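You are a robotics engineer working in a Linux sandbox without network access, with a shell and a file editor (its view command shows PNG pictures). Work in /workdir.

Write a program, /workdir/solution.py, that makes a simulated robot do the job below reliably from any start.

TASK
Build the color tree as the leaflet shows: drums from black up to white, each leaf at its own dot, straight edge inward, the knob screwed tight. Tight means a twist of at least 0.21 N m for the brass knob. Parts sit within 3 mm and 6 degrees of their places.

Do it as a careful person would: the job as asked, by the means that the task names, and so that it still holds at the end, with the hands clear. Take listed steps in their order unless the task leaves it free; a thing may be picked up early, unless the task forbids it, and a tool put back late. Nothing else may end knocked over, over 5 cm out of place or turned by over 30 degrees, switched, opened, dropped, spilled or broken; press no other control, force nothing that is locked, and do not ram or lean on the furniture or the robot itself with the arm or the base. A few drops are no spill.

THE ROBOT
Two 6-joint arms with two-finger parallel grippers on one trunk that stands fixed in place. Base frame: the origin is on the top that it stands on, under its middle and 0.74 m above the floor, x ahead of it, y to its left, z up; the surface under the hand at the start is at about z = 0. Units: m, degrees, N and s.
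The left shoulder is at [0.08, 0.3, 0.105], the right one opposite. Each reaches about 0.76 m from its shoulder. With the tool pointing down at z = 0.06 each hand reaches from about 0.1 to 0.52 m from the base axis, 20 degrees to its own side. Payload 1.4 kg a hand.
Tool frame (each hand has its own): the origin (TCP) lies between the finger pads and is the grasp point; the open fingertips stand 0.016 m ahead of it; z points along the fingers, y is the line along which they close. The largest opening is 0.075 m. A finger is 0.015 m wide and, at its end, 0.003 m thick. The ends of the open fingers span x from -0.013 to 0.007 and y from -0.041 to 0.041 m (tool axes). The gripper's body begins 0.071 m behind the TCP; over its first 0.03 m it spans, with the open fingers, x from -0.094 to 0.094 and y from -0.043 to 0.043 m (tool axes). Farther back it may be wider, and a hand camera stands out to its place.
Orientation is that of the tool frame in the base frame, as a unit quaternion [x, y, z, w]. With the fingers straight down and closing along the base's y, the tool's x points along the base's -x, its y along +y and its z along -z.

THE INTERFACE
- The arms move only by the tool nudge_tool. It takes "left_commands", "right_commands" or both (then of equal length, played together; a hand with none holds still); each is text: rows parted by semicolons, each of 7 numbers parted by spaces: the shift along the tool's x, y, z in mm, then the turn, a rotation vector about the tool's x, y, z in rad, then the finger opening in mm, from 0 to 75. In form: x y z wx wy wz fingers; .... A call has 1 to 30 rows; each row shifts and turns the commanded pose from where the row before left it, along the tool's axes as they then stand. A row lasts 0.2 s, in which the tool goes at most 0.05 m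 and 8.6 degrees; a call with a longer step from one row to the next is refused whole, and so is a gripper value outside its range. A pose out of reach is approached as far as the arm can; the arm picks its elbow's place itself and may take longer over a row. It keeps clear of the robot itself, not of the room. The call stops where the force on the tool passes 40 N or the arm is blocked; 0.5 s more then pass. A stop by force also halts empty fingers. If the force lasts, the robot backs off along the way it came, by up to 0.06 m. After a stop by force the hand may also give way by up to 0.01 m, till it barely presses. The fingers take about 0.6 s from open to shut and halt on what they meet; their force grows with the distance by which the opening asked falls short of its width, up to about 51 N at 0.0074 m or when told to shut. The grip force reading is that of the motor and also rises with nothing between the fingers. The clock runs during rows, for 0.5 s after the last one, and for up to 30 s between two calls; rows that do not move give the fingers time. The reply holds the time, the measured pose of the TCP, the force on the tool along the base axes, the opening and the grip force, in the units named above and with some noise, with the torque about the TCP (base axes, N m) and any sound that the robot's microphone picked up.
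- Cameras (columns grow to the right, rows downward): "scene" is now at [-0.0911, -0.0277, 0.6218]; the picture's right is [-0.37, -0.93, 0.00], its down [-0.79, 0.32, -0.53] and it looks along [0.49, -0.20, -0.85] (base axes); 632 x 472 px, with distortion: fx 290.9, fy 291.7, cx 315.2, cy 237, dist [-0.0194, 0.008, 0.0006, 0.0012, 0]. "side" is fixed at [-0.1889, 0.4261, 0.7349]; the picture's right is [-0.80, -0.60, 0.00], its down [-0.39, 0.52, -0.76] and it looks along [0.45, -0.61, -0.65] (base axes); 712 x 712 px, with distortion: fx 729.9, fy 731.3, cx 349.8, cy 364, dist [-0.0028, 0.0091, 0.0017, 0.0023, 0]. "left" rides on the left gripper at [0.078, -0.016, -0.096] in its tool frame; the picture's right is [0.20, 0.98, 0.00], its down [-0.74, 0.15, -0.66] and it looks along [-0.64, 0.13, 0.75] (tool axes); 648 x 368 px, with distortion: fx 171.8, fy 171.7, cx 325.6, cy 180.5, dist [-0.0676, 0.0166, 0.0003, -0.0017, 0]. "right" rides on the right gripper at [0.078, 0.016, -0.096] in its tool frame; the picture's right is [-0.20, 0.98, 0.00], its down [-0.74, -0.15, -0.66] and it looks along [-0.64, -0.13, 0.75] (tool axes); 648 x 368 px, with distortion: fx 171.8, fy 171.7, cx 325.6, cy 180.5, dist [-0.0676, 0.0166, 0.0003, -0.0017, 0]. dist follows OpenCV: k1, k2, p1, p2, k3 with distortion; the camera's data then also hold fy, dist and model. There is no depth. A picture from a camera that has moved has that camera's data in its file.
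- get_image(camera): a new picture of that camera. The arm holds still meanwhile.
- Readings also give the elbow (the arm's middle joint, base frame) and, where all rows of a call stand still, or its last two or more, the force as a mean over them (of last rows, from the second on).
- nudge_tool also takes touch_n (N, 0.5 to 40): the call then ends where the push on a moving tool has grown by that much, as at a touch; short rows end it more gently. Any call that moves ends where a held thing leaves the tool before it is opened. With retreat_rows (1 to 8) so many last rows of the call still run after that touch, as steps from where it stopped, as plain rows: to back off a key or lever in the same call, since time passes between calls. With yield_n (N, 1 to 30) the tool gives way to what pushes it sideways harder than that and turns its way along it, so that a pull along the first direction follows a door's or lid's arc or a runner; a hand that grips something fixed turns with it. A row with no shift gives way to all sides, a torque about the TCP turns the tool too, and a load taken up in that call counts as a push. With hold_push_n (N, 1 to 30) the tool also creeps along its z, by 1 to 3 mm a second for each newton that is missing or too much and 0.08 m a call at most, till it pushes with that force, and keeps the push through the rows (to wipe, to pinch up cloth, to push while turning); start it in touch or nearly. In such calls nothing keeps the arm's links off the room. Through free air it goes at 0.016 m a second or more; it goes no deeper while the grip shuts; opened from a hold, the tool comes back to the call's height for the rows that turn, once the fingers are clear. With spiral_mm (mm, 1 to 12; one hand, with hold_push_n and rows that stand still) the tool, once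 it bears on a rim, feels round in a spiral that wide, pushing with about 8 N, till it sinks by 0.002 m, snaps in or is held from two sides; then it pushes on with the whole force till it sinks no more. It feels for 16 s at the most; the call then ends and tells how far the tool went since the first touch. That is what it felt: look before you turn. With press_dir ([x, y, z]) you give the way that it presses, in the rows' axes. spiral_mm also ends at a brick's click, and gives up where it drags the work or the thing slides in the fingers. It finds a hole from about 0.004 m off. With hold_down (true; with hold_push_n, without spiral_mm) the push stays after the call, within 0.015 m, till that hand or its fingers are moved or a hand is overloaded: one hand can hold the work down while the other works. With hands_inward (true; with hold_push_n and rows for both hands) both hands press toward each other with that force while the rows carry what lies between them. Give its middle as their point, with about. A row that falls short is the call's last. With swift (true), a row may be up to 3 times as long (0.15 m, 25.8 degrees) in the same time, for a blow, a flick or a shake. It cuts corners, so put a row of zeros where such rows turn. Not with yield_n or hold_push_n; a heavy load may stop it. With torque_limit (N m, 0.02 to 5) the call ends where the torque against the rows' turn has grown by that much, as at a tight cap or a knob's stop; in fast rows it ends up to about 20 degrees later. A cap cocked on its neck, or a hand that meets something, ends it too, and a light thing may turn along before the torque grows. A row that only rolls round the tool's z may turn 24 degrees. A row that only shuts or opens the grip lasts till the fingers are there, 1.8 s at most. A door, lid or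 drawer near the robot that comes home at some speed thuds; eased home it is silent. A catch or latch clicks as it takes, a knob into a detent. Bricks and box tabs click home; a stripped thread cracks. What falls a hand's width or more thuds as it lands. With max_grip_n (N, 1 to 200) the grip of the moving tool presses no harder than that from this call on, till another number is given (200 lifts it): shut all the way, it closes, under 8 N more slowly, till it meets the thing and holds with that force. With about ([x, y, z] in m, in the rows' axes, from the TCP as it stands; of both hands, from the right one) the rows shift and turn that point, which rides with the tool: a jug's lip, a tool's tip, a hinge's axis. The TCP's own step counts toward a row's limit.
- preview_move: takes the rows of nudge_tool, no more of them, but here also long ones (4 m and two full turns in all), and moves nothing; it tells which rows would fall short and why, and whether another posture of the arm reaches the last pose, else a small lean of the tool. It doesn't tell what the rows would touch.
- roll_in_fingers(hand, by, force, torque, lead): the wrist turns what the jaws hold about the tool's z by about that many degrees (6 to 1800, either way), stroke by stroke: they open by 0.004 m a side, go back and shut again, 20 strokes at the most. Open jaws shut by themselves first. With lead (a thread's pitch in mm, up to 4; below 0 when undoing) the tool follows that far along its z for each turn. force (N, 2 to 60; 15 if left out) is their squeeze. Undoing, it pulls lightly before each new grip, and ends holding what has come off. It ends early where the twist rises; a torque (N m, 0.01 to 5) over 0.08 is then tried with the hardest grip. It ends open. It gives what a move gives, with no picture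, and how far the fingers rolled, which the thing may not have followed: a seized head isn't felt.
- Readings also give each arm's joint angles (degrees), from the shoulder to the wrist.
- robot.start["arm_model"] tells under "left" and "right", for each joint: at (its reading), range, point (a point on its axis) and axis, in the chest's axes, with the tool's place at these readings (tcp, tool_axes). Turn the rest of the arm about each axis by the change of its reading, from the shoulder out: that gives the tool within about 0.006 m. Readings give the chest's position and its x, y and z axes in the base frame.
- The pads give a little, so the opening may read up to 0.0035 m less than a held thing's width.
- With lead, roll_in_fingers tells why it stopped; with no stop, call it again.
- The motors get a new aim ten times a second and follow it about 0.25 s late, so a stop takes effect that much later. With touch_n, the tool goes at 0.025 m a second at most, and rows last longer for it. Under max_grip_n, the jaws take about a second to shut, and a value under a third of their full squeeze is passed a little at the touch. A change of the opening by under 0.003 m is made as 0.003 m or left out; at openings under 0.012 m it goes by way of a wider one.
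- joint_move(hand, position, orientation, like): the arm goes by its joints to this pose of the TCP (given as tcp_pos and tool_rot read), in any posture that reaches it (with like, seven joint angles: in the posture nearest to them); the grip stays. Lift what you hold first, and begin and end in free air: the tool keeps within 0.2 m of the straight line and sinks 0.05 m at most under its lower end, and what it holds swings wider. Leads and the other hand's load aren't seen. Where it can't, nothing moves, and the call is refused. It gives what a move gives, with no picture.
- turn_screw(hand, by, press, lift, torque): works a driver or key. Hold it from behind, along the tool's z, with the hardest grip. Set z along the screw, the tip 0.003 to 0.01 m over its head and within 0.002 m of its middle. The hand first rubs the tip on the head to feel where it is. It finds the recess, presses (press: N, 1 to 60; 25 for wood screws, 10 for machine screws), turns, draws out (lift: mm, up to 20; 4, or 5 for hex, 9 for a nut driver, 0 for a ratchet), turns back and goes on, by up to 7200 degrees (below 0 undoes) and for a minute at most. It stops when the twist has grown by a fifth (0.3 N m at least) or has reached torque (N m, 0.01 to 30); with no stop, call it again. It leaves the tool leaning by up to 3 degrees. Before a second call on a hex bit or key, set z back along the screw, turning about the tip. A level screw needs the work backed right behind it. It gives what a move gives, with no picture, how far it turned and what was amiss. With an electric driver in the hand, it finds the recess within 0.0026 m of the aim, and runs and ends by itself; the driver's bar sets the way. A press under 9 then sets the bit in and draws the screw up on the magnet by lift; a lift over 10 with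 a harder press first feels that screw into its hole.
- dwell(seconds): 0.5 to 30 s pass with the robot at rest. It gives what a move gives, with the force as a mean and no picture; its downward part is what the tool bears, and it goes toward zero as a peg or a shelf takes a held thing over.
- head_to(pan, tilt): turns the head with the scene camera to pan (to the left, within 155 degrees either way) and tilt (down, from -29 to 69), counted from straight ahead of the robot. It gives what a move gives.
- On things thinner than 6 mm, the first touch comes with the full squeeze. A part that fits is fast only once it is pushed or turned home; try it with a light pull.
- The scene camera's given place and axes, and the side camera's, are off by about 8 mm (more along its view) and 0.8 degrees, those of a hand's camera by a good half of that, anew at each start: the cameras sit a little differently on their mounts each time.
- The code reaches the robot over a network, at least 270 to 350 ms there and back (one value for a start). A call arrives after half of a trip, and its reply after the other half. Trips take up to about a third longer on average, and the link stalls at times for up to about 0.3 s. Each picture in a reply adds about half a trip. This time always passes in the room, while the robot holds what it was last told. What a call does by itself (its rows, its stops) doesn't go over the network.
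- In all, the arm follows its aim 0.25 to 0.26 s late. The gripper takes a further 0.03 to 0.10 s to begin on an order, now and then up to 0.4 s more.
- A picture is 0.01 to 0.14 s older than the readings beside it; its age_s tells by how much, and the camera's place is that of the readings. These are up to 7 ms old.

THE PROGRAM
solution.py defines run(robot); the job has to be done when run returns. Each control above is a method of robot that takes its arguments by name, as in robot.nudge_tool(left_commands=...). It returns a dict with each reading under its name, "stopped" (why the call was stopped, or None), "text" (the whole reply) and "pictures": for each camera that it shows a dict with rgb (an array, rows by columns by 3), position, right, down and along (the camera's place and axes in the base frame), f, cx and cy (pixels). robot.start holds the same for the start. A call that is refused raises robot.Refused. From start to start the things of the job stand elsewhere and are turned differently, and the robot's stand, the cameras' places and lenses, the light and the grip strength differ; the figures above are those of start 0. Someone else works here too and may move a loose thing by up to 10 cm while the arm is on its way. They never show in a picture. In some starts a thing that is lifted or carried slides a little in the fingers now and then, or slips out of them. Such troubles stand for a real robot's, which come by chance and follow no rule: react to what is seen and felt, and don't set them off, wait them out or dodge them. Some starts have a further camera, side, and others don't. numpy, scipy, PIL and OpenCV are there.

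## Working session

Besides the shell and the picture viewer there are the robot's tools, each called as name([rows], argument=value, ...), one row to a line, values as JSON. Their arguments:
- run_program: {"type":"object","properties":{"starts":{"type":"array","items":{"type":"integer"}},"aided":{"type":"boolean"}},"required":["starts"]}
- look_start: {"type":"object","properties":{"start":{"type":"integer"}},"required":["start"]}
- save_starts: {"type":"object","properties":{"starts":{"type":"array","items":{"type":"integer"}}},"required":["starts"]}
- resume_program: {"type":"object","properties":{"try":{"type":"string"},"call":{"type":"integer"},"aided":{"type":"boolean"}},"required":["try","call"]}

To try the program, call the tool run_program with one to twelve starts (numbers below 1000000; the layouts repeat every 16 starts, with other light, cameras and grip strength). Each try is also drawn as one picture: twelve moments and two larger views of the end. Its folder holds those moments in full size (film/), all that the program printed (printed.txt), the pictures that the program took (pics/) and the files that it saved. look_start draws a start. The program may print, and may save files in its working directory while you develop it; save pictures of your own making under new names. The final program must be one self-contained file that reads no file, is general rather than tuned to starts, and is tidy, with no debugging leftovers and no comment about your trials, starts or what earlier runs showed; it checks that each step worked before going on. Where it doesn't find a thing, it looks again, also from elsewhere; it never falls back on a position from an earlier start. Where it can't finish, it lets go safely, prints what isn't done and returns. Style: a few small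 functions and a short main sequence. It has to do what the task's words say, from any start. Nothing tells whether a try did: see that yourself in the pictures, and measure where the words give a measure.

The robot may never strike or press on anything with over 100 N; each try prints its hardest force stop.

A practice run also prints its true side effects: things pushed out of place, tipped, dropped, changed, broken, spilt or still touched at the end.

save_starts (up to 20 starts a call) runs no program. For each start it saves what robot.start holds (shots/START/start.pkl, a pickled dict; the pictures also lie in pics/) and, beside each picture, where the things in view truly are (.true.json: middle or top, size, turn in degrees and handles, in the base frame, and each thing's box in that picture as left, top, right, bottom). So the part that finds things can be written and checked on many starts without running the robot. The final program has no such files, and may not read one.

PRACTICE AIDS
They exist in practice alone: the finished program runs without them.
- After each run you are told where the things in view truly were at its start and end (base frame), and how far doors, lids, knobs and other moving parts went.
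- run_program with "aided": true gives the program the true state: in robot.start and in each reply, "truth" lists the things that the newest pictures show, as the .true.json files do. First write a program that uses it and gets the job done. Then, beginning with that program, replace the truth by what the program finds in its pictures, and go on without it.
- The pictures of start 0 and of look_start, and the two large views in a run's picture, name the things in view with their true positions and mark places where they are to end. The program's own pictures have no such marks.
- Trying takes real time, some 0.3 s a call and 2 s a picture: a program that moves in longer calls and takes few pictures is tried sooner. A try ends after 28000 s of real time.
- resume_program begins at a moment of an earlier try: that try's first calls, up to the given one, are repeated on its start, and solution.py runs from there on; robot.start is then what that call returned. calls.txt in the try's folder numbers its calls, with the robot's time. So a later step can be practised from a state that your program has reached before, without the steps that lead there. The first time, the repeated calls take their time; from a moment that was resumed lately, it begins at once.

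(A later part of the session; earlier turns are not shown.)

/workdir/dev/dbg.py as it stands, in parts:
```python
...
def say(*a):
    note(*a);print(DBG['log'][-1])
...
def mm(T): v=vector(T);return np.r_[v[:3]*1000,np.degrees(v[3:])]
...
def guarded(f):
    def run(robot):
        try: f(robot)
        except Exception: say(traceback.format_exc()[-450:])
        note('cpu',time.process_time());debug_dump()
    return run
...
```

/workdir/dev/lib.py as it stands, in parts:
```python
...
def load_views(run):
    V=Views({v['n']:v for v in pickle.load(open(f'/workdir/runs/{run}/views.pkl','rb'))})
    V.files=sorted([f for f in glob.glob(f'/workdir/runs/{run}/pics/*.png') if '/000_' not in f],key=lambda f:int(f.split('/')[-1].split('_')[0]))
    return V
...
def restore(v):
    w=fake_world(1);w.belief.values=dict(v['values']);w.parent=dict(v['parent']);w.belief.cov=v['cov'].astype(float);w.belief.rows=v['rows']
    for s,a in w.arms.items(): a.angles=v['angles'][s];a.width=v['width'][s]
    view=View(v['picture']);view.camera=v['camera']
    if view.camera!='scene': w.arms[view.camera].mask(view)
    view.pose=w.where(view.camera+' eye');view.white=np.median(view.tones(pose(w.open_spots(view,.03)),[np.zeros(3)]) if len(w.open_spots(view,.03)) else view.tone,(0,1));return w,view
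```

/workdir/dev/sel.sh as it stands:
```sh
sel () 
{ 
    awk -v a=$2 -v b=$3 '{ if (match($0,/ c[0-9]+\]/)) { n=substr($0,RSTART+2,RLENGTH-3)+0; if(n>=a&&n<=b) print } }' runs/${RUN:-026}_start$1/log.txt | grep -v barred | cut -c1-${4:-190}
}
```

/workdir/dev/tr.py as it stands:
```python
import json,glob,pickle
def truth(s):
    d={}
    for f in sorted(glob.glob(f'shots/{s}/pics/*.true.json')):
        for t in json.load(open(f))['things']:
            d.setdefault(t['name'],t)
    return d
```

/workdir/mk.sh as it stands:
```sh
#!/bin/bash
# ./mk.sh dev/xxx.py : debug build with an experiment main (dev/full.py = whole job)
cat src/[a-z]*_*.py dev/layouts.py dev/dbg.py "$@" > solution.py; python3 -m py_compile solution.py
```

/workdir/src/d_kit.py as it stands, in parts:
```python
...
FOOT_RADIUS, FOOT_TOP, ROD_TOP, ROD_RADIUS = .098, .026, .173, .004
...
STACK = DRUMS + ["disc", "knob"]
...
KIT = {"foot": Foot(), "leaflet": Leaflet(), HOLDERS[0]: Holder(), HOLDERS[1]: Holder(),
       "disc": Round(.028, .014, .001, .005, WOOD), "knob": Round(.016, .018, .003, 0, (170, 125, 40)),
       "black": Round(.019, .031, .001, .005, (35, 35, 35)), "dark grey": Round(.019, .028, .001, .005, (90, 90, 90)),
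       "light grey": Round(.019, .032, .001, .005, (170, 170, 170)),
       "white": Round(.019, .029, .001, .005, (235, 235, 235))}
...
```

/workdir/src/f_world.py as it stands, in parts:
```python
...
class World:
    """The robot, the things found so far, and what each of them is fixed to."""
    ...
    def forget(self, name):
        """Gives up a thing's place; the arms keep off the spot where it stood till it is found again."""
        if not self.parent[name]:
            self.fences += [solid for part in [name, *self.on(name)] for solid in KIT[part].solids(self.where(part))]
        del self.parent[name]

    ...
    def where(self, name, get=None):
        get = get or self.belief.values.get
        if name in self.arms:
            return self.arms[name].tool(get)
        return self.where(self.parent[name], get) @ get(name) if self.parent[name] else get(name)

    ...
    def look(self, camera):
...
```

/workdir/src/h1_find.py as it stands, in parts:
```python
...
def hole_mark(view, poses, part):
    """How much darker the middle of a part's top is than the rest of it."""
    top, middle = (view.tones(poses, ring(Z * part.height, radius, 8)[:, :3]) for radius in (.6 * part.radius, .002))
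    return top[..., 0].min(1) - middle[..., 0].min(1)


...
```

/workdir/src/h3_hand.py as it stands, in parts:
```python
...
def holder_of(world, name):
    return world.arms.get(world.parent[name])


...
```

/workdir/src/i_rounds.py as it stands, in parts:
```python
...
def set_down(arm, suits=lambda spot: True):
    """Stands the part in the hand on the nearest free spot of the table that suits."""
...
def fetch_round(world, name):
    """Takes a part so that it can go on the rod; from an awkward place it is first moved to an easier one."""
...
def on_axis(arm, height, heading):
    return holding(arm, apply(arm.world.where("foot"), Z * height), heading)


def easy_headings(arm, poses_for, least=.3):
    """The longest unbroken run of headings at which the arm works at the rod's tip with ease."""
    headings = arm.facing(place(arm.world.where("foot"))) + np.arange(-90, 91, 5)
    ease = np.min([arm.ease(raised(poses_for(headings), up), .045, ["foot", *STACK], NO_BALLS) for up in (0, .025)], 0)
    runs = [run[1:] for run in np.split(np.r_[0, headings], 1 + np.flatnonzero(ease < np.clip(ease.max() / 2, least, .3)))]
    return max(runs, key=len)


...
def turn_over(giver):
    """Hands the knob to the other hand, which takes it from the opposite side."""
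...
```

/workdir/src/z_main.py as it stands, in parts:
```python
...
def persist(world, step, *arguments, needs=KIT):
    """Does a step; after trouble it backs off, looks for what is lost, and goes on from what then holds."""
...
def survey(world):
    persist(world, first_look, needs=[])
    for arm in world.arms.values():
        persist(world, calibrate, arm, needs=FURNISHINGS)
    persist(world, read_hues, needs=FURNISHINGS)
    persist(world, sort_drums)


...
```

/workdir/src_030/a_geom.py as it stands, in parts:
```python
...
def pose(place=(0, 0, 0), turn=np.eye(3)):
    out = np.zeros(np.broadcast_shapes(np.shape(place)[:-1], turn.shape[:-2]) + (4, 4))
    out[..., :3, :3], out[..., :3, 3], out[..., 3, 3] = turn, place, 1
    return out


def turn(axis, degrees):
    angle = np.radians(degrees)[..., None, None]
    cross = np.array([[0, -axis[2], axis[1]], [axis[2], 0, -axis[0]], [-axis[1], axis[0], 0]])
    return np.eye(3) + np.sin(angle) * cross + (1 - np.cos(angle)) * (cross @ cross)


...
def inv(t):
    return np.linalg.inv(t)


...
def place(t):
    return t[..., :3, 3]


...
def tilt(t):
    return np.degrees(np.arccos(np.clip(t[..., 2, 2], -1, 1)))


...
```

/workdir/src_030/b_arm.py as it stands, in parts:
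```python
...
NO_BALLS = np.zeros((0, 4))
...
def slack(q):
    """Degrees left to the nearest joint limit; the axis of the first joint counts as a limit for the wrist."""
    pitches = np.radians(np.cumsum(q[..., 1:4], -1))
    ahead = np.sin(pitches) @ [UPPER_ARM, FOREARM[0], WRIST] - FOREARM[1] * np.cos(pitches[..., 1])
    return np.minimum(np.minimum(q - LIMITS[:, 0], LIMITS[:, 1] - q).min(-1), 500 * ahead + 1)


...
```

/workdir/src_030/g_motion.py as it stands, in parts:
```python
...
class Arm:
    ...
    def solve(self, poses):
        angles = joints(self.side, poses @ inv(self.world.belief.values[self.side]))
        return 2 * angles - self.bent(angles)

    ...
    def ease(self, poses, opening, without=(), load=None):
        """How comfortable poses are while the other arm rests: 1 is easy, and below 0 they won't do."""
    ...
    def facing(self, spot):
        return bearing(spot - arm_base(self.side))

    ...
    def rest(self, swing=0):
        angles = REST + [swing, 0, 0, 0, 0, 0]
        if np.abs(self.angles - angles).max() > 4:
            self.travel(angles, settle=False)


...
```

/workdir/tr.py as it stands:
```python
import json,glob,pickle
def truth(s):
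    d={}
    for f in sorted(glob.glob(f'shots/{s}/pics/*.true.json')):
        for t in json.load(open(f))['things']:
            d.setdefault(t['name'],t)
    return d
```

```bash
cd /workdir; timeout 500 python3 dev/smoke.py 1 2>&1 | tail -3 | cut -c1-200; grep -n "carry knob" /tmp/smoke_log.txt; awk '/carry knob/{f=1} f' /tmp/smoke_log.txt | cut -c1-130 | head -60
```

```text
[1846s c744] tight 2162.308 0.000
The colour tree is built.
layout 1 robot time 1852 cpu 61
621:[1301s c541] carry knob 1.158 left 20 -61.858
656:[1385s c575] carry knob 1.158 left 20 -133.024
[1301s c541] carry knob 1.158 left 20 -61.858
[1307s c542]      left at [ 302. -153.   86.] err [-0.  0. -0.] 0.0 F [0 0 0] M [0, 0, 0.0] w 0.052 0
[1307s c543] expect knob 0.600
[1311s c544]      left at [ 308. -164.   54.] err [-0.  0. -0.] 0.0 F [0 0 0] M [0, 0, 0.0] w 0.052 0
[1311s c545] expect knob 0.600
[1315s c546]      left at [ 312. -172.   30.] err [-0.  0. -0.] 0.0 F [0 0 0] M [0, 0, 0.0] w 0.052 0
[1315s c547] expect knob 0.600
[1317s c548]      left at [ 312. -172.   30.] err [-0.  0. -0.] 0.0 F [0 0 0] M [0, 0, 0.0] w 0.030 0
[1317s c548] hold knob 0.030
[1319s c550]      left at [ 306. -160.   83.] err [-0.  0. -0.] 0.0 F [0 0 0] M [0, 0, 0.0] w 0.030 0
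[1319s c551] meeting 17 1.000 0.017
[1319s c551] meeting 1 0.645 0.017
[1319s c551] meeting 3 0.677 0.017
[1319s c551] meeting 11 1.000 0.017
[1319s c551] meeting 11 1.000 0.017
[1327s c552]      left at [355. 111. 270.] err [0. 0. 0.] 0.0 F [0 0 0] M [0, 0, 0.0] w 0.030 0
[1329s c553]      left at [360. 107. 268.] err [0. 0. 0.] 0.0 F [0 0 0] M [0, 0, 0.0] w 0.030 0
[1337s c556]      right at [324.   1. 275.] err [ 0. -0.  0.] 0.0 F [0 0 0] M [0, 0, 0.0] w 0.052 0
[1341s c558]      right at [350.   4. 245.] err [ 0. -0.  0.] 0.0 F [0 0 0] M [0, 0, 0.0] w 0.052 0
[1345s c560]      right at [357.  57. 258.] err [ 0. -0.  0.] 0.0 F [0 0 0] M [0, 0, 0.0] w 0.052 0
[1349s c562]      right at [361.  85. 265.] err [ 0. -0.  0.] 0.0 F [0 0 0] M [0, 0, 0.0] w 0.052 0
[1349s c563] grip knob [-0.01  0.05 -0.01 -0.01  0.   -0.01]
[1351s c564]      right at [361.  85. 265.] err [ 0. -0.  0.] 0.0 F [0 0 0] M [0, 0, 0.0] w 0.030 0
[1351s c564] hold knob 0.030
[1353s c565]      left at [360. 107. 268.] err [0. 0. 0.] 0.0 F [0 0 0] M [0, 0, 0.0] w 0.056 0
[1355s c566]      left at [346. 153. 282.] err [0. 0. 0.] 0.0 F [0 0 0] M [0, 0, 0.0] w 0.056 0
[1360s c568]      left at [229. 362. 381.] err [0. 0. 0.] 0.0 F [0 0 0] M [0, 0, 0.0] w 0.056 0
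[1367s c569]      right at [257. 159.  71.] err [ 0.  0. -0.] 0.0 F [0 0 0] M [0, 0, 0.0] w 0.030 0
[1369s c570]      right at [255. 159.  69.] err [ 0.  0. -0.] 0.0 F [0 0 0] M [0, 0, 0.0] w 0.030 0
[1372s c571]      right at [260. 170.  31.] err [ 0.  0. -0.] 0.0 F [0 0 0] M [0, 0, 0.0] w 0.030 0
[1374s c572]      right at [260. 170.  31.] err [ 0.  0. -0.] 0.0 F [0 0 0] M [0, 0, 0.0] w 0.051 0
[1376s c573]      right at [253. 154.  88.] err [0. 0. 0.] 0.0 F [0 0 0] M [0, 0, 0.0] w 0.051 0
[1376s c573] TROUBLE the knob does not go onto the rod
[1383s c574]      right at [ 250. -350.  412.] err [0. 0. 0.] 0.0 F [0 0 0] M [0, 0, 0.0] w 0.051 0
[1385s c575]      right at [ 229. -362.  381.] err [0. 0. 0.] 0.0 F [0 0 0] M [0, 0, 0.0] w 0.051 0
[1385s c575] carry knob 1.158 left 20 -133.024
[1392s c576]      left at [278. 188.  78.] err [-0.  0. -0.] 0.0 F [0 0 0] M [0, 0, 0.0] w 0.052 0
[1393s c577]      left at [278. 188.  78.] err [-0.  0. -0.] 0.0 F [0 0 0] M [0, 0, 0.0] w 0.052 0
[1393s c578] expect knob 0.600
[1397s c579]      left at [270. 179.  45.] err [-0.  0. -0.] 0.0 F [0 0 0] M [0, 0, 0.0] w 0.052 0
[1397s c580] expect knob 0.600
[1401s c581]      left at [264. 172.  22.] err [-0.  0. -0.] 0.0 F [0 0 0] M [0, 0, 0.0] w 0.052 0
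[1401s c582] expect knob 0.600
[1403s c583]      left at [264. 172.  22.] err [-0.  0. -0.] 0.0 F [0 0 0] M [0, 0, 0.0] w 0.030 0
[1403s c583] hold knob 0.030
[1405s c585]      left at [272. 181.  75.] err [-0.  0. -0.] 0.0 F [0 0 0] M [0, 0, 0.0] w 0.030 0
[1413s c587]      left at [357.  24. 222.] err [ 0. -0. -0.] 0.0 F [0 0 0] M [0, 0, 0.0] w 0.030 0
[1414s c588]      left at [357.  24. 224.] err [ 0. -0. -0.] 0.0 F [0 0 0] M [0, 0, 0.0] w 0.030 0
[1414s c589] expect foot 0.600
[1418s c590]      left at [358.  24. 205.] err [ 0.  0. -0.] 0.0 F [0 0 0] M [0, 0, 0.0] w 0.030 0
[1418s c591] expect foot 0.600
[1422s c592]      left at [358.  24. 203.] err [ 0.  0. -0.] 0.0 F [0 0 0] M [0, 0, 0.0] w 0.030 0
[1425s c593]      left at [357.  25. 189.] err [-0. -0. -0.] 0.0 F [0 0 0] M [0, 0, 0.0] w 0.030 0
[1425s c593] onto knob [ -0.08  -1.68 162.9   -0.59   0.61  87.17]
[1428s c594]      left at [358.  24. 194.] err [ 0.  0. -0.] 0.0 F [0 0 0] M [0, 0, 0.0] w 0.030 0
[1428s c594] low knob [358.  24. 187.]
[1430s c595]      left at [358.  24. 194.] err [ 0.  0. -0.] 0.0 F [0 0 0] M [0, 0, 0.0] w 0.044 0
[1432s c596]      left at [358.  24. 219.] err [ 0.  0. -0.] 0.0 F [0 0 0] M [0, 0, 0.0] w 0.044 0
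[1432s c597] tighten left 30 2.172 -90.000
[1436s c598]      left at [355.  21. 223.] err [ 0.  0. -0.] 0.0 F [0 0 0] M [0, 0, 0.0] w 0.045 0
```

```bash
cd /workdir; cat > dev/flip.py <<'E'
def run(robot):
    world=World(robot)
    survey(world)
    def flip(w):
        if not w.parent['knob']: fetch_round(w,'knob')
        turn_over(holder_of(w,'knob'))
        arm=holder_of(w,'knob');view=w.look(arm.side)
        say('flipped',arm.side,hole_mark(view,w.where('knob')[None],KIT['knob']),view.truth.get('brass knob'))
    persist(world,flip)
    set_down(holder_of(world,'knob'));world.forget('knob')
    for arm in world.arms.values(): arm.rest()
    say('down',world.look('scene').truth.get('brass knob'))
    persist(world,stack,'knob')
    say('stacked',world.look('scene').truth.get('brass knob'))
run=guarded(run)
E
./mk.sh dev/flip.py
```

```text
(no output)
```

run_program(starts=[100,1,6,10], aided=true)

```text
start 100: the program ran to its end; ended at 350 s after 147 calls; force stops 0; side effects: none; picture: runs/031_start100/film.png
truly, at the start (base frame, m): color tree foot middle [0.375, -0.037, 0.087], turned -177.0 degrees; black drum middle [0.198, -0.189, 0.016], turned -34.0 degrees; dark grey drum middle [0.266, 0.145, 0.014], turned -94.0 degrees; light grey drum middle [0.265, -0.23, 0.016], turned 171.0 degrees; white drum middle [0.189, 0.09, 0.015], turned 33.0 degrees; green hue leaf middle [0.48, 0.256, 0.075], turned -12.0 degrees; red hue leaf middle [0.471, 0.211, 0.076], turned -12.0 degrees; purple hue leaf middle [0.461, 0.166, 0.076], turned -12.0 degrees; yellow hue leaf middle [0.452, 0.121, 0.075], turned -12.0 degrees; blue hue leaf middle [0.457, -0.226, 0.076], turned -23.0 degrees; pink hue leaf middle [0.44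, -0.269, 0.075], turned -23.0 degrees; orange hue leaf middle [0.422, -0.311, 0.075], turned -23.0 degrees; teal hue leaf middle [0.394, -0.349, 0.075], turned -23.0 degrees; top disc middle [0.255, 0.34, 0.007], turned -93.0 degrees; brass knob middle [0.203, -0.331, 0.009], turned -13.0 degrees; leaf holder middle [0.445, 0.192, 0.012], turned -102.0 degrees
truly, at the end (base frame, m): color tree foot middle [0.375, -0.037, 0.087], turned -177.0 degrees; black drum middle [0.198, -0.189, 0.016], turned -34.0 degrees; dark grey drum middle [0.266, 0.145, 0.014], turned -94.0 degrees; light grey drum middle [0.265, -0.23, 0.016], turned 171.0 degrees; white drum middle [0.189, 0.09, 0.015], turned 33.0 degrees; green hue leaf middle [0.48, 0.256, 0.075], turned -12.0 degrees; red hue leaf middle [0.471, 0.211, 0.076], turned -12.0 degrees; purple hue leaf middle [0.461, 0.166, 0.076], turned -12.0 degrees; yellow hue leaf middle [0.452, 0.121, 0.075], turned -12.0 degrees; blue hue leaf middle [0.457, -0.226, 0.076], turned -23.0 degrees; pink hue leaf middle [0.44, -0.269, 0.075], turned -23.0 degrees; orange hue leaf middle [0.422, -0.311, 0.075], turned -23.0 degrees; teal hue leaf middle [0.394, -0.349, 0.075], turned -23.0 degrees; top disc middle [0.255, 0.34, 0.007], turned -93.0 degrees; brass knob middle [0.375, -0.037, 0.176], turned 111.0 degrees; leaflet middle [0.619, -0.062, 0.133], turned -89.0 degrees
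[129s c45]   ! right [] stopped in row 4 (right hand): the held thing left the tool; the comma
[138s c46] TROUBLE the knob slipped out of the fingers
[204s c76] flipped left [1.8] [0.327, -0.022, 0.244, 12.0, 90]
[228s c85] down None
[303s c117] TROUBLE the knob does not go onto the rod
[348s c139] stacked [0.375, -0.037, 0.176, 111.0, 0]

start 1: the program ran to its end; ended at 339 s after 135 calls; force stops 0; side effects: none; picture: runs/031_start1/film.png
truly, at the start (base frame, m): color tree foot middle [0.361, 0.021, 0.087], turned 168.0 degrees; black drum middle [0.231, -0.156, 0.016], turned 64.0 degrees; dark grey drum middle [0.227, 0.193, 0.014], turned -80.0 degrees; light grey drum middle [0.145, -0.219, 0.016], turned 146.0 degrees; white drum middle [0.188, 0.12, 0.015], turned -34.0 degrees; green hue leaf middle [0.386, 0.323, 0.075], turned 2.0 degrees; red hue leaf middle [0.387, 0.277, 0.076], turned 2.0 degrees; purple hue leaf middle [0.389, 0.231, 0.076], turned 2.0 degrees; yellow hue leaf middle [0.391, 0.185, 0.075], turned 2.0 degrees; blue hue leaf middle [0.472, -0.14, 0.076], turned -1.0 degrees; pink hue leaf middle [0.472, -0.186, 0.075], turned -1.0 degrees; orange hue leaf middle [0.471, -0.232, 0.075], turned -1.0 degrees; teal hue leaf middle [0.46, -0.283, 0.075], turned -1.0 degrees; top disc middle [0.256, 0.312, 0.007], turned 62.0 degrees; brass knob middle [0.313, -0.173, 0.009], turned -155.0 degrees; leaf holder middle [0.367, 0.253, 0.012], turned -88.0 degrees
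truly, at the end (base frame, m): color tree foot middle [0.361, 0.021, 0.087], turned 168.0 degrees; black drum middle [0.231, -0.156, 0.016], turned 64.0 degrees; dark grey drum middle [0.227, 0.193, 0.014], turned -80.0 degrees; light grey drum middle [0.145, -0.219, 0.016], turned 146.0 degrees; white drum middle [0.188, 0.12, 0.015], turned -34.0 degrees; green hue leaf middle [0.386, 0.323, 0.075], turned 2.0 degrees; red hue leaf middle [0.387, 0.277, 0.076], turned 2.0 degrees; purple hue leaf middle [0.389, 0.231, 0.076], turned 2.0 degrees; yellow hue leaf middle [0.391, 0.185, 0.075], turned 2.0 degrees; blue hue leaf middle [0.472, -0.14, 0.076], turned -1.0 degrees; pink hue leaf middle [0.472, -0.186, 0.075], turned -1.0 degrees; orange hue leaf middle [0.471, -0.232, 0.075], turned -1.0 degrees; teal hue leaf middle [0.46, -0.283, 0.075], turned -1.0 degrees; top disc middle [0.256, 0.312, 0.007], turned 62.0 degrees; brass knob middle [0.361, 0.021, 0.176], turned -60.0 degrees; leaflet middle [0.634, 0.01, 0.133], turned -90.0 degrees
[181s c63] flipped left [-0.8] [0.331, -0.008, 0.206, -145.0, 95]
[207s c72] down None
[289s c106] TROUBLE the knob does not go onto the rod
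[337s c128] stacked [0.361, 0.021, 0.176, -60.0, 0]

start 6: the program ran to its end; ended at 416 s after 172 calls; force stops 0; side effects: none; picture: runs/031_start6/film.png
truly, at the start (base frame, m): color tree foot middle [0.414, -0.006, 0.087], turned 179.0 degrees; black drum middle [0.168, -0.127, 0.016], turned 113.0 degrees; dark grey drum middle [0.254, 0.148, 0.014], turned -54.0 degrees; light grey drum middle [0.194, -0.25, 0.016], turned -49.0 degrees; white drum middle [0.173, 0.108, 0.015], turned -77.0 degrees; green hue leaf middle [0.453, 0.345, 0.075], turned -15.0 degrees; red hue leaf middle [0.441, 0.301, 0.076], turned -15.0 degrees; purple hue leaf middle [0.429, 0.256, 0.076], turned -15.0 degrees; yellow hue leaf middle [0.418, 0.212, 0.075], turned -15.0 degrees; blue hue leaf middle [0.311, -0.211, 0.076], turned 8.0 degrees; pink hue leaf middle [0.318, -0.256, 0.075], turned 8.0 degrees; orange hue leaf middle [0.324, -0.298, 0.075], turned 8.0 degrees; teal hue leaf middle [0.32, -0.348, 0.075], turned 8.0 degrees; top disc middle [0.294, 0.379, 0.007], turned 65.0 degrees; brass knob middle [0.141, -0.324, 0.009], turned 60.0 degrees; leaf holder middle [0.3, -0.282, 0.012], turned -82.0 degrees
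truly, at the end (base frame, m): color tree foot middle [0.414, -0.006, 0.087], turned 179.0 degrees; black drum middle [0.168, -0.127, 0.016], turned 113.0 degrees; dark grey drum middle [0.254, 0.148, 0.014], turned -54.0 degrees; light grey drum middle [0.194, -0.25, 0.016], turned -49.0 degrees; white drum middle [0.173, 0.108, 0.015], turned -77.0 degrees; green hue leaf middle [0.453, 0.345, 0.075], turned -15.0 degrees; red hue leaf middle [0.441, 0.301, 0.076], turned -15.0 degrees; purple hue leaf middle [0.429, 0.256, 0.076], turned -15.0 degrees; yellow hue leaf middle [0.418, 0.212, 0.075], turned -15.0 degrees; blue hue leaf middle [0.311, -0.211, 0.076], turned 8.0 degrees; pink hue leaf middle [0.318, -0.256, 0.075], turned 8.0 degrees; orange hue leaf middle [0.324, -0.298, 0.075], turned 8.0 degrees; teal hue leaf middle [0.32, -0.348, 0.075], turned 8.0 degrees; top disc middle [0.294, 0.379, 0.007], turned 65.0 degrees; brass knob middle [0.414, -0.006, 0.176], turned 64.0 degrees; leaflet middle [0.632, 0.01, 0.133], turned -89.0 degrees
[156s c50] aside knob ('right', -37, np.int64(-35))
[271s c95] flipped right [0.6] [0.37, 0.037, 0.224, -6.0, 93]
[294s c103] down [0.262, 0.035, 0.009, 23.0, 180]
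[375s c138] TROUBLE the knob does not go onto the rod
[415s c159] stacked [0.414, -0.006, 0.176, 64.0, 0]

start 10: the program ran to its end; ended at 336 s after 134 calls; force stops 0; side effects: none; picture: runs/031_start10/film.png
truly, at the start (base frame, m): color tree foot middle [0.24, -0.192, 0.087], turned -89.0 degrees; black drum middle [0.187, -0.469, 0.016], turned 73.0 degrees; dark grey drum middle [0.182, 0.069, 0.014], turned -104.0 degrees; light grey drum middle [0.255, -0.528, 0.016], turned -169.0 degrees; white drum middle [0.104, -0.016, 0.015], turned 113.0 degrees; green hue leaf middle [0.333, 0.138, 0.075], turned -11.0 degrees; red hue leaf middle [0.324, 0.093, 0.076], turned -11.0 degrees; purple hue leaf middle [0.315, 0.048, 0.076], turned -11.0 degrees; yellow hue leaf middle [0.306, 0.003, 0.075], turned -11.0 degrees; blue hue leaf middle [0.404, -0.348, 0.076], turned 1.0 degrees; pink hue leaf middle [0.405, -0.394, 0.075], turned 1.0 degrees; orange hue leaf middle [0.405, -0.44, 0.075], turned 1.0 degrees; teal hue leaf middle [0.396, -0.487, 0.075], turned 1.0 degrees; top disc middle [0.107, 0.163, 0.007], turned -59.0 degrees; brass knob middle [0.386, -0.561, 0.009], turned -95.0 degrees; leaf holder middle [0.299, 0.075, 0.012], turned -101.0 degrees
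truly, at the end (base frame, m): color tree foot middle [0.24, -0.192, 0.087], turned -89.0 degrees; black drum middle [0.187, -0.469, 0.016], turned 73.0 degrees; dark grey drum middle [0.182, 0.069, 0.014], turned -104.0 degrees; light grey drum middle [0.255, -0.528, 0.016], turned -169.0 degrees; white drum middle [0.104, -0.016, 0.015], turned 113.0 degrees; green hue leaf middle [0.333, 0.138, 0.075], turned -11.0 degrees; red hue leaf middle [0.324, 0.093, 0.076], turned -11.0 degrees; purple hue leaf middle [0.315, 0.048, 0.076], turned -11.0 degrees; yellow hue leaf middle [0.306, 0.003, 0.075], turned -11.0 degrees; blue hue leaf middle [0.404, -0.348, 0.076], turned 1.0 degrees; pink hue leaf middle [0.405, -0.394, 0.075], turned 1.0 degrees; orange hue leaf middle [0.405, -0.44, 0.075], turned 1.0 degrees; teal hue leaf middle [0.396, -0.484, 0.075], turned 1.0 degrees; top disc middle [0.107, 0.163, 0.007], turned -59.0 degrees; brass knob middle [0.24, -0.192, 0.176], turned -101.0 degrees; set square middle [0.069, 0.619, 0.187], turned 104.0 degrees
[188s c63] flipped left [1.6] [0.366, -0.117, 0.251, 175.0, 90]
[211s c71] down [0.386, -0.121, 0.009, -176.0, 180]
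[287s c105] TROUBLE the knob does not go onto the rod
[335s c127] stacked [0.24, -0.192, 0.176, -101.0, 0]
```

```bash
cd /workdir; for s in 100 1 6 10; do echo == $s; grep -v "^\[[0-9]*s c[0-9]*\]  *\(left\|right\) at" runs/031_start$s/log.txt | grep -v "fit #.* foot\|find \|expect" | awk '/carry knob/{f=1} f' | cut -c1-170 | head -70; done | head -190
```

```text
== 100
[110s c36] carry knob 1.663 right 25 -80.773
[116s c38]   fit #32 15 r knob 0.49/49  inn [-1.9  0.1 -1.1 -0.1 -0.   0. ]  vs truth [ 9.1  0.8 -1.1]  tilt 0
[120s c40]   fit #33 16 r knob 0.46/49  inn [-0.1 -0.2 -0.4  0.1  0.   0. ]  vs truth [ 9.3  1.3 -0.5]  tilt 0
[124s c42]   fit #34 17 r knob 0.33/49  inn [ 0.3 -0.3 -0.1  0.1  0.1  0. ]  vs truth [ 9.3  1.8 -0.1]  tilt 0
[126s c43] hold knob 0.030
[126s c44]   fit #35 18 r knob 0.50/29  inn [-0.2  0.1  0.2 -0.  -0.4 -0. ]  vs truth [10.5  2.3  0. ]  tilt 0
[129s c45]   ! right [] stopped in row 4 (right hand): the held thing left the tool; the comma
[129s c45] meeting 4 1.000 0.016
[129s c45] meeting 17 1.000 0.016
[129s c45] meeting 23 1.000 0.016
[129s c45] meeting 2 0.921 0.016
[129s c45] meeting 15 1.000 0.016
[138s c46] TROUBLE the knob slipped out of the fingers
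[138s c48]   fit #36 20 s knob 0.44/42  inn [ 1.7  1.  -0.3 -0.   0.   0. ]  vs truth [ 8.1  1.6 -0.3]  tilt 0
[138s c48] carry knob 1.557 right 25 -89.907
[150s c51]   fit #37 21 r knob 0.51/48  inn [-0.5  0.6 -0.9 -0.  -0.   0. ]  vs truth [ 8.   0.8 -0.9]  tilt 0
[153s c53]   fit #38 22 r knob 0.44/48  inn [-0.5 -1.  -0.5  0.1  0.   0. ]  vs truth [ 9.2  1.5 -0.5]  tilt 0
[157s c55]   fit #39 23 r knob 0.31/48  inn [-0.  -0.2  0.   0.1  0.1  0. ]  vs truth [ 9.3  1.6 -0. ]  tilt 0
[159s c56] hold knob 0.031
[159s c57]   fit #40 24 r knob 0.49/28  inn [-0.5 -0.   0.4 -0.1 -0.4  0. ]  vs truth [9.8 1.4 0.6]  tilt 0
[162s c58] meeting 3 1.000 0.017
[162s c58] meeting 8 1.000 0.017
[162s c58] meeting 20 1.000 0.017
[162s c58] meeting 1 0.472 0.017
[162s c58] meeting 17 1.000 0.017
[171s c60]   fit #41 25 s knob 0.40/28  inn [ 0.1 -0.7 -0.2 -0.1 -0.3  0.1]  vs truth [ 1.5 15.6  9. ]  tilt 90
[171s c61]   fit #42 26 r knob 0.37/27  inn [-0.1 -0.2  0.1 -0.1 -0.3  0. ]  vs truth [ 1.1 15.7  9.1]  tilt 90
[178s c63]   fit #43 27 l knob 0.10/34 BAD inn [-2.8  0.6 -0.3 -0.1  0.3  0.1]  vs truth [-0.4 15.4 11.5]  tilt 90
[182s c65]   fit #44 28 l knob 0.20/34  inn [-0.7 -0.1  0.4 -0.  -0.1  0. ]  vs truth [ 1.  15.   9.6]  tilt 90
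[186s c67]   fit #45 29 l knob 0.18/35  inn [-1.  -0.1  0.9 -0.   0.2 -0. ]  vs truth [ 0.5 14.1  9.9]  tilt 90
[189s c69]   fit #46 30 l knob 0.34/34  inn [ 0.1  0.2  2.7  0.1  0.  -0.1]  vs truth [ 1.5 12.2 10.8]  tilt 90
[189s c69] grip knob [-3.5 -1.5 -0.6  0.2 -0.3  0. ]
[195s c71] hold knob 0.031
[198s c74]   fit #47 31 r knob 0.19/45  inn [-0.5 -0.8 -0.9  0.2 -0.   0. ]  vs truth [-0.7 14.4  9.9]  tilt 90
[204s c76] flipped left [1.8] [0.327, -0.022, 0.244, 12.0, 90]
[228s c85] down None
[228s c86]   fit #48 34 s knob 0.61/50  inn [ 1.6  1.  -0.1  0.   0.   0. ] 
[228s c86] carry knob 1.834 right 25 22.962
[236s c88]   fit #49 35 r knob 0.53/48  inn [-1.7 -1.9  0.5  0.  -0.  -0. ] 
[240s c90]   fit #50 36 r knob 0.44/48  inn [-0.5  0.2  0.3 -0.  -0.   0. ] 
[243s c92]   fit #51 37 r knob 0.37/48  inn [ 0.1 -0.5  0.4 -0.  -0.  -0. ] 
[246s c93] hold knob 0.031
[246s c94]   fit #52 38 r knob 0.32/27  inn [ 0.2 -0.4  0.5  0.  -0.   0. ]  vs truth [5.3 4.  0.3]  tilt 180
[248s c96] meeting 5 0.992 0.018
[248s c96] meeting 11 0.987 0.018
[248s c96] meeting 17 1.000 0.018
[248s c96] meeting 0 0.000 9.000
[248s c96] meeting 18 1.000 0.018
[257s c98]   fit #53 40 s knob 0.51/27  inn [-0.2 -0.7  0.9 -0.  -0.4  0.1]  vs truth [ 2.9 16.   6.4]  tilt 91
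[257s c99]   fit #54 41 r knob 0.46/28  inn [-1.2 -0.2 -0.3  0.  -0.6  0. ]  vs truth [ 1.8 16.2  7. ]  tilt 91
[264s c101]   fit #55 42 l knob 0.34/33  inn [-3.9  1.5 -0.2 -0.1  0.3  0.1]  vs truth [-0.2 15.2 11. ]  tilt 91
[268s c103]   fit #56 43 l knob 0.33/33  inn [ 0.4  0.1 -0.2 -0.   0.1 -0. ]  vs truth [ 1.6 15.8  8.6]  tilt 91
[272s c105]   fit #57 44 l knob 0.36/33  inn [-1.1 -0.6  2.2  0.  -0.2 -0.1]  vs truth [ 0.8 13.2  8.8]  tilt 91
[276s c107]   fit #58 45 l knob 0.37/32  inn [-0.4 -0.3  1.7  0.  -0.1 -0. ]  vs truth [ 0.9 12.8  9. ]  tilt 91
[276s c107] grip knob [ 0.6  0.1 -1.   0.   0.2 -0.1]
[278s c108] hold knob 0.031
[282s c111]   fit #59 46 r knob 0.30/44  inn [ 0.3 -0.  -0.2 -0.1  0.  -0. ]  vs truth [ 1.  14.1  8.7]  tilt 91
[303s c117] TROUBLE the knob does not go onto the rod
[308s c118] carry knob 1.825 right 25 23.184
[314s c120]   fit #60 47 r knob 0.49/49  inn [ 2.8 -1.9 -0.1 -0.   0.   0. ]  vs truth [ 4.6  3.3 -0.1]  tilt 0
[318s c122]   fit #61 48 r knob 0.38/48  inn [ 0.7  1.1  0.  -0.1 -0.  -0. ]  vs truth [3.3 3.9 0. ]  tilt 0
[322s c124]   fit #62 49 r knob 0.28/48  inn [-0.1 -0.2 -0.1 -0.  -0.   0. ]  vs truth [ 3.5  3.7 -0.1]  tilt 0
[324s c125] hold knob 0.031
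[324s c126]   fit #63 50 r knob 0.38/29  inn [-0.5 -0.1  0.3 -0.  -0.1  0. ]  vs truth [2.8 3.9 0.2]  tilt 0
[332s c130]   fit #65 52 r knob 0.30/29  inn [ 0.5  0.1  0.5 -0.  -0.5 -0. ]  vs truth [ 3.5  4.4 -1.8]  tilt 1
[336s c132]   fit #67 53 r knob 0.30/27  inn [-0.1  0.   0.3 -0.   0.2 -0. ]  vs truth [ 2.9  4.7 -1.2]  tilt 0
[342s c134] onto knob [  -0.2    0.   165.8   -0.2   -0.  -144.8]
[345s c135] low knob [374. -35. 185.]
[348s c138]   fit #68 54 r knob 0.28/48  inn [-0.1  0.6 -1.2 -0.  -0.1  0. ]  vs truth [ 2.2  5.2 -1.2]  tilt 0
[348s c139] stacked [0.375, -0.037, 0.176, 111.0, 0]
== 1
[122s c37] carry knob 1.808 right 30 15.631
[128s c39]   fit #32 15 r knob 0.33/49  inn [-1.6 -0.7 -0.9  0.1 -0.1  0. ]  vs truth [ 7.4 -2.9 -0.9]  tilt 0
[132s c41]   fit #33 16 r knob 0.43/48  inn [-0.3 -1.3 -1.2  0.  -0.1  0. ]  vs truth [ 7.6 -1.9 -1.2]  tilt 0
[136s c43]   fit #34 17 r knob 0.42/48  inn [ 0.3 -0.6 -0.9  0.   0.  -0. ]  vs truth [ 7.2 -1.4 -0.9]  tilt 0
[139s c44] hold knob 0.031
[139s c45]   fit #35 18 r knob 0.51/28  inn [ 0.2  0.2 -0.2 -0.  -0.  -0. ]  vs truth [ 7.  -1.7 -0.3]  tilt 0
[141s c46] meeting 1 0.315 0.016
[141s c46] meeting 5 0.775 0.017
[141s c46] meeting 30 1.000 0.016
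[141s c46] meeting 5 1.000 0.017
[141s c46] meeting 25 1.000 0.016
[149s c48]   fit #36 19 s knob 0.46/29  inn [ 1.5 -0.9  0.1 -0.  -0.1  0.1]  vs truth [3.5 7.7 9.9]  tilt 94
[149s c49]   fit #37 20 r knob 0.44/28  inn [ 0.1  0.1 -0.3 -0.   0.6 -0. ]  vs truth [ 4.   7.7 11.1]  tilt 94
[157s c51]   fit #38 21 l knob 0.24/34  inn [-1.5 -1.4  1.2  0.1 -0.   0. ]  vs truth [ 2.5  6.3 10.8]  tilt 94
[161s c53]   fit #39 22 l knob 0.18/35  inn [ 0.5  0.   0.2  0.  -0.1 -0. ]  vs truth [ 3.9  7.5 10.7]  tilt 94
[165s c55]   fit #40 23 l knob 0.10/34 BAD inn [-0.2 -0.4  0.3  0.   0.1 -0. ]  vs truth [ 3.5  6.1 11.1]  tilt 94
[169s c57]   fit #41 24 l knob 0.11/34 BAD inn [ 0.2  0.1  0.5  0.  -0.2 -0. ]  vs truth [ 4.2  6.3 11.1]  tilt 94
[169s c57] grip knob [ 1.8  0.2  1.2 -0.4  0.  -0.1]
[171s c58] hold knob 0.031
[175s c61]   fit #42 25 r knob 0.30/44  inn [ 0.3  0.   0.9 -0.  -0.1  0. ]  vs truth [ 4.7  6.4 10.4]  tilt 95
[181s c63] flipped left [-0.8] [0.331, -0.008, 0.206, -145.0, 95]
[207s c72] down None
[207s c73]   fit #43 28 s knob 0.51/50  inn [-0.9 -0.7 -0.1  0.   0.   0. ] 
[207s c73] carry knob 1.833 right 30 56.493
[216s c75]   fit #44 29 r knob 0.44/49  inn [-1.1 -3.   0.4 -0.   0.  -0. ] 
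[220s c77]   fit #45 30 r knob 0.34/49  inn [-0.3 -0.9 -0.3 -0.   0.1 -0. ] 
[224s c79]   fit #46 31 r knob 0.35/49  inn [ 0.  -0.9  0.2  0.  -0.  -0. ] 
[226s c80] hold knob 0.030
[226s c81]   fit #47 32 r knob 0.29/27  inn [ 0.2  0.2 -0.  -0.  -0.1 -0. ]  vs truth [ 7.7  2.4 -0.1]  tilt 180
[228s c83] meeting 1 0.783 0.017
[228s c83] meeting 0 0.000 9.000
[228s c83] meeting 26 1.000 0.017
[228s c83] meeting 8 1.000 0.017
[228s c83] meeting 31 1.000 0.017
[238s c85]   fit #48 34 s knob 0.49/30  inn [-0.3  0.3  0.7  0.  -1.3 -0. ]  vs truth [7.3 7.  8.3]  tilt 86
[238s c86]   fit #49 35 r knob 0.43/27  inn [ 0.1 -0.1 -0.4  0.   1.7 -0. ]  vs truth [7.4 7.  8.3]  tilt 86
[245s c88]   fit #50 36 l knob 0.31/34  inn [-3.5 -1.7  2.   0.1  0.2  0. ]  vs truth [ 4.9  4.2 11.2]  tilt 86
[249s c90]   fit #51 37 l knob 0.28/34  inn [ 1.1  0.1  0.4  0.  -0.1 -0. ]  vs truth [7.1 6.1 9. ]  tilt 86
[253s c92]   fit #52 38 l knob 0.16/34  inn [-0.4  0.3  0.5 -0.  -0.1 -0. ]  vs truth [7.  5.7 9.8]  tilt 86
[257s c94]   fit #53 39 l knob 0.14/33 BAD inn [-0.6 -0.1  0.6  0.  -0.1 -0. ]  vs truth [6.6 6.3 9.9]  tilt 86
[257s c94] grip knob [-1.9 -1.9  2.2  0.1 -0.3  0.2]
[262s c96] hold knob 0.031
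[266s c99]   fit #54 40 r knob 0.44/46  inn [ 0.6  0.5  0.6 -0.1 -0.   0. ]  vs truth [7.  5.9 8.5]  tilt 85
[289s c106] TROUBLE the knob does not go onto the rod
[295s c107] carry knob 1.783 right 30 49.948
[301s c109]   fit #55 41 r knob 0.33/49  inn [ 3.1 -1.  -0.2  0.   0.   0. ]  vs truth [ 6.2 -1.6 -0.2]  tilt 0
[305s c111]   fit #56 42 r knob 0.29/49  inn [-0.  -0.7 -0.5  0.   0.   0. ]  vs truth [ 5.9 -2.4 -0.5]  tilt 0
[309s c113]   fit #57 43 r knob 0.30/48  inn [ 0.4  1.  -0.7 -0.   0.1  0. ]  vs truth [ 5.7 -1.4 -0.7]  tilt 0
[311s c114] hold knob 0.030
[311s c115]   fit #58 44 r knob 0.43/28  inn [-0.   0.3 -0.2 -0.  -0.3 -0. ]  vs truth [ 6.1 -3.6 -0.2]  tilt 0
[320s c119]   fit #60 46 r knob 0.38/28  inn [ 0.9  0.2 -0.2 -0.   0.1 -0. ]  vs truth [ 6.9 -4.4 -0.3]  tilt 1
[324s c121]   fit #62 47 r knob 0.41/28  inn [ 0.7  0.2 -0.3  0.  -0.  -0. ]  vs truth [ 7.6 -3.4 -1. ]  tilt 0
[331s c123] onto knob [  -0.1    0.9  166.6    0.1    0.1 -122.2]
[334s c124] low knob [364.  12. 188.]
[337s c127]   fit #63 48 r knob 0.35/49  inn [-0.1  0.3 -1.9 -0.  -0.1  0. ]  vs truth [ 8.8 -2.7 -1.8]  tilt 0
[337s c128] stacked [0.361, 0.021, 0.176, -60.0, 0]
[337s c128] cpu 21.327
== 6
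[156s c50] carry knob 1.143 right -35 -37.443
[156s c50] aside knob ('right', -37, np.int64(-35))
[167s c53]   fit #32 21 r knob 0.48/45  inn [ 1.4 -0.5 -0.8 -0.   0.1  0. ]  vs truth [-2.6  0.9 -0.8]  tilt 0
[171s c55]   fit #33 22 r knob 0.55/40  inn [ 0.5 -0.  -0.9  0.   0.  -0. ]  vs truth [-2.7  1.5 -0.8]  tilt 0
[175s c57]   fit #34 23 r knob 0.55/40  inn [-0.6 -0.6 -0.1  0.1  0.   0. ]  vs truth [-2.2  0.9 -0.1]  tilt 0
[177s c58] hold knob 0.030
[177s c59]   fit #35 24 r knob 0.57/22  inn [ 0.1 -0.1  0.2  0.   0.1  0. ]  vs truth [-1.8  1.3 -0. ]  tilt 0
[202s c66]   fit #36 25 r knob 0.46/44  inn [ 0.2  1.7 -0.6  0.   0.  -0. ]  vs truth [ 0.3  3.4 -0.6]  tilt 0
[209s c67] carry knob 1.814 left 30 -64.406
[218s c70]   fit #37 26 l knob 0.37/49  inn [-5.9 -0.1  0.2 -0.  -0.1  0. ]  vs truth [ 2.9 -1.9  0.2]  tilt 0
[222s c72]   fit #38 27 l knob 0.40/49  inn [-1.5  0.8 -0.3  0.   0.   0. ]  vs truth [ 1.7 -2.1 -0.3]  tilt 0
[225s c74]   fit #39 28 l knob 0.40/49  inn [ 0.  -0.4  0.1  0.   0.1 -0. ]  vs truth [ 2.  -1.5  0.1]  tilt 0
[228s c75] hold knob 0.031
[228s c76]   fit #40 29 l knob 0.43/28  inn [-0.7  0.1  0.2  0.  -0.4 -0. ]  vs truth [ 1.8 -1.6  0.3]  tilt 1
[230s c77] meeting 47 1.000 0.018
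[230s c77] meeting 12 1.000 0.018
[230s c77] meeting 2 0.642 0.018
[230s c77] meeting 2 0.555 0.018
[230s c77] meeting 60 1.000 0.018
[240s c80]   fit #41 30 s knob 0.59/30  inn [-0.7  0.6  4.8 -0.  -0.9 -0.1]  vs truth [-1.5 -6.9  9.2]  tilt 93
[240s c81]   fit #42 31 l knob 0.28/27  inn [-2.3 -0.2 -1.6  0.  -0.1  0. ]  vs truth [-3.2 -9.1 11.5]  tilt 93
[248s c83]   fit #43 32 r knob 0.29/34  inn [ 2.5 -0.9 -0.6  0.   0.3  0.1]  vs truth [-1.1 -9.4 10.8]  tilt 93
[252s c85]   fit #44 33 r knob 0.31/33  inn [ 1.7 -0.7  0.4  0.   0.1  0.1]  vs truth [-0.9 -8.9 10.7]  tilt 93
[256s c87]   fit #45 34 r knob 0.28/33  inn [ 1.7 -0.1  0.3  0.  -0.   0. ]  vs truth [-0.5 -9.3  9.9]  tilt 93
[260s c89]   fit #46 35 r knob 0.37/35  inn [-0.1 -0.2  1.5 -0.   0.4  0. ]  vs truth [-0.8 -7.9 10.6]  tilt 93
[260s c89] grip knob [ 0.6  0.7 -1.5 -0.2  0.2  0.4]
[262s c90] hold knob 0.031
[266s c93]   fit #47 36 l knob 0.26/44  inn [-0.  -0.6 -1.5 -0.1  0.  -0. ]  vs truth [ -0.4 -10.7  10.5]  tilt 93
[271s c95] flipped right [0.6] [0.37, 0.037, 0.224, -6.0, 93]
[294s c103] down [0.262, 0.035, 0.009, 23.0, 180]
[294s c104]   fit #48 39 s knob 0.54/50  inn [-0.9  1.7  0.  -0.   0.   0. ]  vs truth [0.  0.4 0. ]  tilt 180
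[297s c105] carry knob 1.808 right 30 48.953
[304s c107]   fit #49 40 r knob 0.54/49  inn [-3.1 -4.3  1.2 -0.  -0.  -0. ]  vs truth [2.9 4.8 1.2]  tilt 180
[308s c109]   fit #50 41 r knob 0.52/49  inn [ 0.1 -1.4  0.6 -0.1  0.1 -0. ]  vs truth [2.  5.2 0.7]  tilt 180
[311s c111]   fit #51 42 r knob 0.53/49  inn [ 0.  -0.2  0.7 -0.  -0.1 -0. ]  vs truth [2.  5.3 0.8]  tilt 180
[314s c112] hold knob 0.031
[314s c113]   fit #52 43 r knob 0.55/28  inn [-0.3 -0.3  0.5  0.  -0.1  0. ]  vs truth [2.2 4.4 0.7]  tilt 180
[316s c115] meeting 1 0.302 0.018
[316s c115] meeting 6 1.000 0.018
[316s c115] meeting 40 1.000 0.018
[316s c115] meeting 10 1.000 0.018
[319s c116] meeting 45 1.000 0.018
[328s c119]   fit #53 45 s knob 0.38/32  inn [-1.9  0.5  3.1 -0.1 -0.4 -0.1]  vs truth [1.1 9.  7.2]  tilt 90
[328s c120]   fit #54 46 r knob 0.38/28  inn [-1.2  0.2 -1.5 -0.   0.6 -0. ]  vs truth [ 1.4 10.9  7.7]  tilt 90
[336s c122]   fit #55 47 l knob 0.42/32  inn [-3.1  1.6  2.  -0.   0.1  0.1]  vs truth [ 1.   9.3 11. ]  tilt 90
[340s c124]   fit #56 48 l knob 0.32/33  inn [ 0.3  0.2  0.4  0.   0.2 -0. ]  vs truth [ 1.5 10.8  8.3]  tilt 90
[344s c126]   fit #57 49 l knob 0.26/33  inn [-1.3 -0.2  0.6 -0.   0.2  0. ]  vs truth [ 0.6 10.4 10.5]  tilt 90
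[348s c128]   fit #58 50 l knob 0.32/32  inn [ 0.6  0.2  1.8  0.  -0.3 -0.1]  vs truth [1.1 9.  9.4]  tilt 90
[348s c128] grip knob [-1.1 -0.2 -0.9 -0.2  0.1 -0.3]
[350s c129] hold knob 0.031
[354s c132]   fit #59 51 r knob 0.33/45  inn [ 1.1 -0.  -0.7  0.   0.  -0. ]  vs truth [ 0.9 10.2  7.7]  tilt 90
[375s c138] TROUBLE the knob does not go onto the rod
[375s c138] carry knob 1.833 left 30 -60.950
[379s c140]   fit #60 52 l knob 0.42/49  inn [ 1.  -3.5 -0.6  0.1  0.  -0. ]  vs truth [ 1.  -2.1 -0.6]  tilt 0
[383s c142]   fit #61 53 l knob 0.38/49  inn [ 0.4 -1.  -0.2 -0.   0.  -0. ]  vs truth [ 1.3 -2.2 -0.3]  tilt 0
[387s c144]   fit #62 54 l knob 0.41/49  inn [-0.1  0.4 -0.3 -0.1 -0.  -0. ]  vs truth [ 0.9 -1.6 -0.3]  tilt 0
[389s c145] hold knob 0.030
[389s c146]   fit #63 55 l knob 0.50/27  inn [-0.8  0.1  0.   0.  -0.4 -0. ]  vs truth [ 0.7 -1.1 -0.1]  tilt 0
[397s c150]   fit #65 57 l knob 0.46/27  inn [-0.3  0.2 -0.1 -0.   0.3 -0. ]  vs truth [ 1.6  2.3 -1.7]  tilt 1
[401s c152]   fit #67 58 l knob 0.37/27  inn [-0.1  0.2  0.  -0.  -0.  -0. ]  vs truth [ 1.3  2.5 -2.2]  tilt 1
```

```bash
cd /workdir; . dev/sel.sh; RUN=031 sel 100 108 120 170 | head -40; cat > dev/t74.py <<'E'
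from lib import *
V=load_views('031_start100');w,view=restore(V[46]);flip=pose(.018*Z,turn(X,180))
w.belief.values['knob']=w.belief.values['knob']@flip
arm=holder_of(w,'knob');print(arm.side,mm(inv(w.belief.values['knob'])))
h=arm.facing(place(w.where('foot')))+np.arange(-90,91,15)
P=on_axis(arm,ROD_TOP,h);q=arm.solve(P);print(slack(q),arm.ease(P,.045,['foot',*STACK],NO_BALLS),180-tilt(P),h)
print(easy_headings(arm,lambda h:on_axis(arm,ROD_TOP,h),-.1))
E
python3 dev/t74.py
```

```text
[278s c108]      left at [342.  -6. 298.] err [-0.5 -0.  -0.4] 0.2 F [-0.4  1.  -0.6] M [0.02, -0.06, -0.03] w 0.031 58.000
[278s c108] hold knob 0.031
[280s c109]      right at [365. -26. 291.] err [ 0.6 -0.1 -1. ] 0.2 F [ 0.3 -0.4 -0.4] M [-0.02, -0.02, 0.0] w 0.056 0.000
[282s c110]      right at [360. -73. 299.] err [ 1.1  1.7 -4.3] 0.6 F [ 1.5  0.3 -0.4] M [-0.01, -0.06, -0.04] w 0.056 0.100
[282s c111]   fit #59 46 r knob 0.30/44  inn [ 0.3 -0.  -0.2 -0.1  0.  -0. ]  vs truth [ 1.  14.1  8.7]  tilt 91
[287s c112]      right at [ 232. -366.  381.] err [ 2.9 -3.9 -0.6] 0.8 F [ 1.   0.9 -0.8] M [0.0, -0.05, -0.03] w 0.056 0.000
[289s c113]      right at [ 232. -366.  381.] err [ 2.8 -3.9 -0.5] 0.8 F [ 0.5  0.8 -1.2] M [0.02, -0.05, 0.02] w 0.056 0.100
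[296s c114]      left at [207. -81.  61.] err [-0.4  1.2 -3.1] 0.5 F [-0.2  0.1 -1.3] M [-0.03, 0.03, 0.01] w 0.031 58.200
[299s c115]      left at [218. -86.  27.] err [ 0.4 -0.5  0.4] 0.4 F [ 0.1  0.6 -1.2] M [-0.05, -0.04, -0.01] w 0.031 57.600
[301s c116]      left at [218. -86.  27.] err [ 0.4 -0.   0.2] 0.2 F [-0.6  0.3 -0.8] M [-0.01, 0.03, 0.02] w 0.051 0.100
[303s c117]      left at [205. -80.  80.] err [ 2.7  0.7 -4.7] 0.6 F [ 0.6 -0.6  0.2] M [-0.06, -0.01, -0.03] w 0.051 0.000
[303s c117] TROUBLE the knob does not go onto the rod
[308s c118]      left at [232. 365. 384.] err [2.6 3.2 3. ] 1.1 F [ 0.1 -1.   1.1] M [0.0, -0.04, 0.03] w 0.051 0.000
[308s c118] carry knob 1.825 right 25 23.184
[314s c119]      right at [203. -94.  72.] err [1.2 0.3 1.9] 0.5 F [-0.2  0.2 -0.4] M [-0.03, 0.0, -0.03] w 0.052 0.100
[314s c120]   fit #60 47 r knob 0.49/49  inn [ 2.8 -1.9 -0.1 -0.   0.   0. ]  vs truth [ 4.6  3.3 -0.1]  tilt 0
[314s c120] expect knob 0.494
left [ -0.     5.63  21.04 119.29 119.29 -15.67]
[-39.66 -33.5  -27.71 -22.74 -18.96 -16.62 -15.85 -16.7  -19.12 -22.97 -27.98 -33.8  -39.96] [-4.17 -3.55 -2.97 -2.47 -2.1  -1.86 -1.79 -1.87 -2.11 -2.5  -3.   -3.58 -4.2 ] [14.97 14.97 14.97 14.97 14.97 14.97 14.97 14.97 14.97 14.97 14.97 14.97 14.97] [-136.27 -121.27 -106.27  -91.27  -76.27  -61.27  -46.27  -31.27  -16.27   -1.27   13.73   28.73   43.73]
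[]
```

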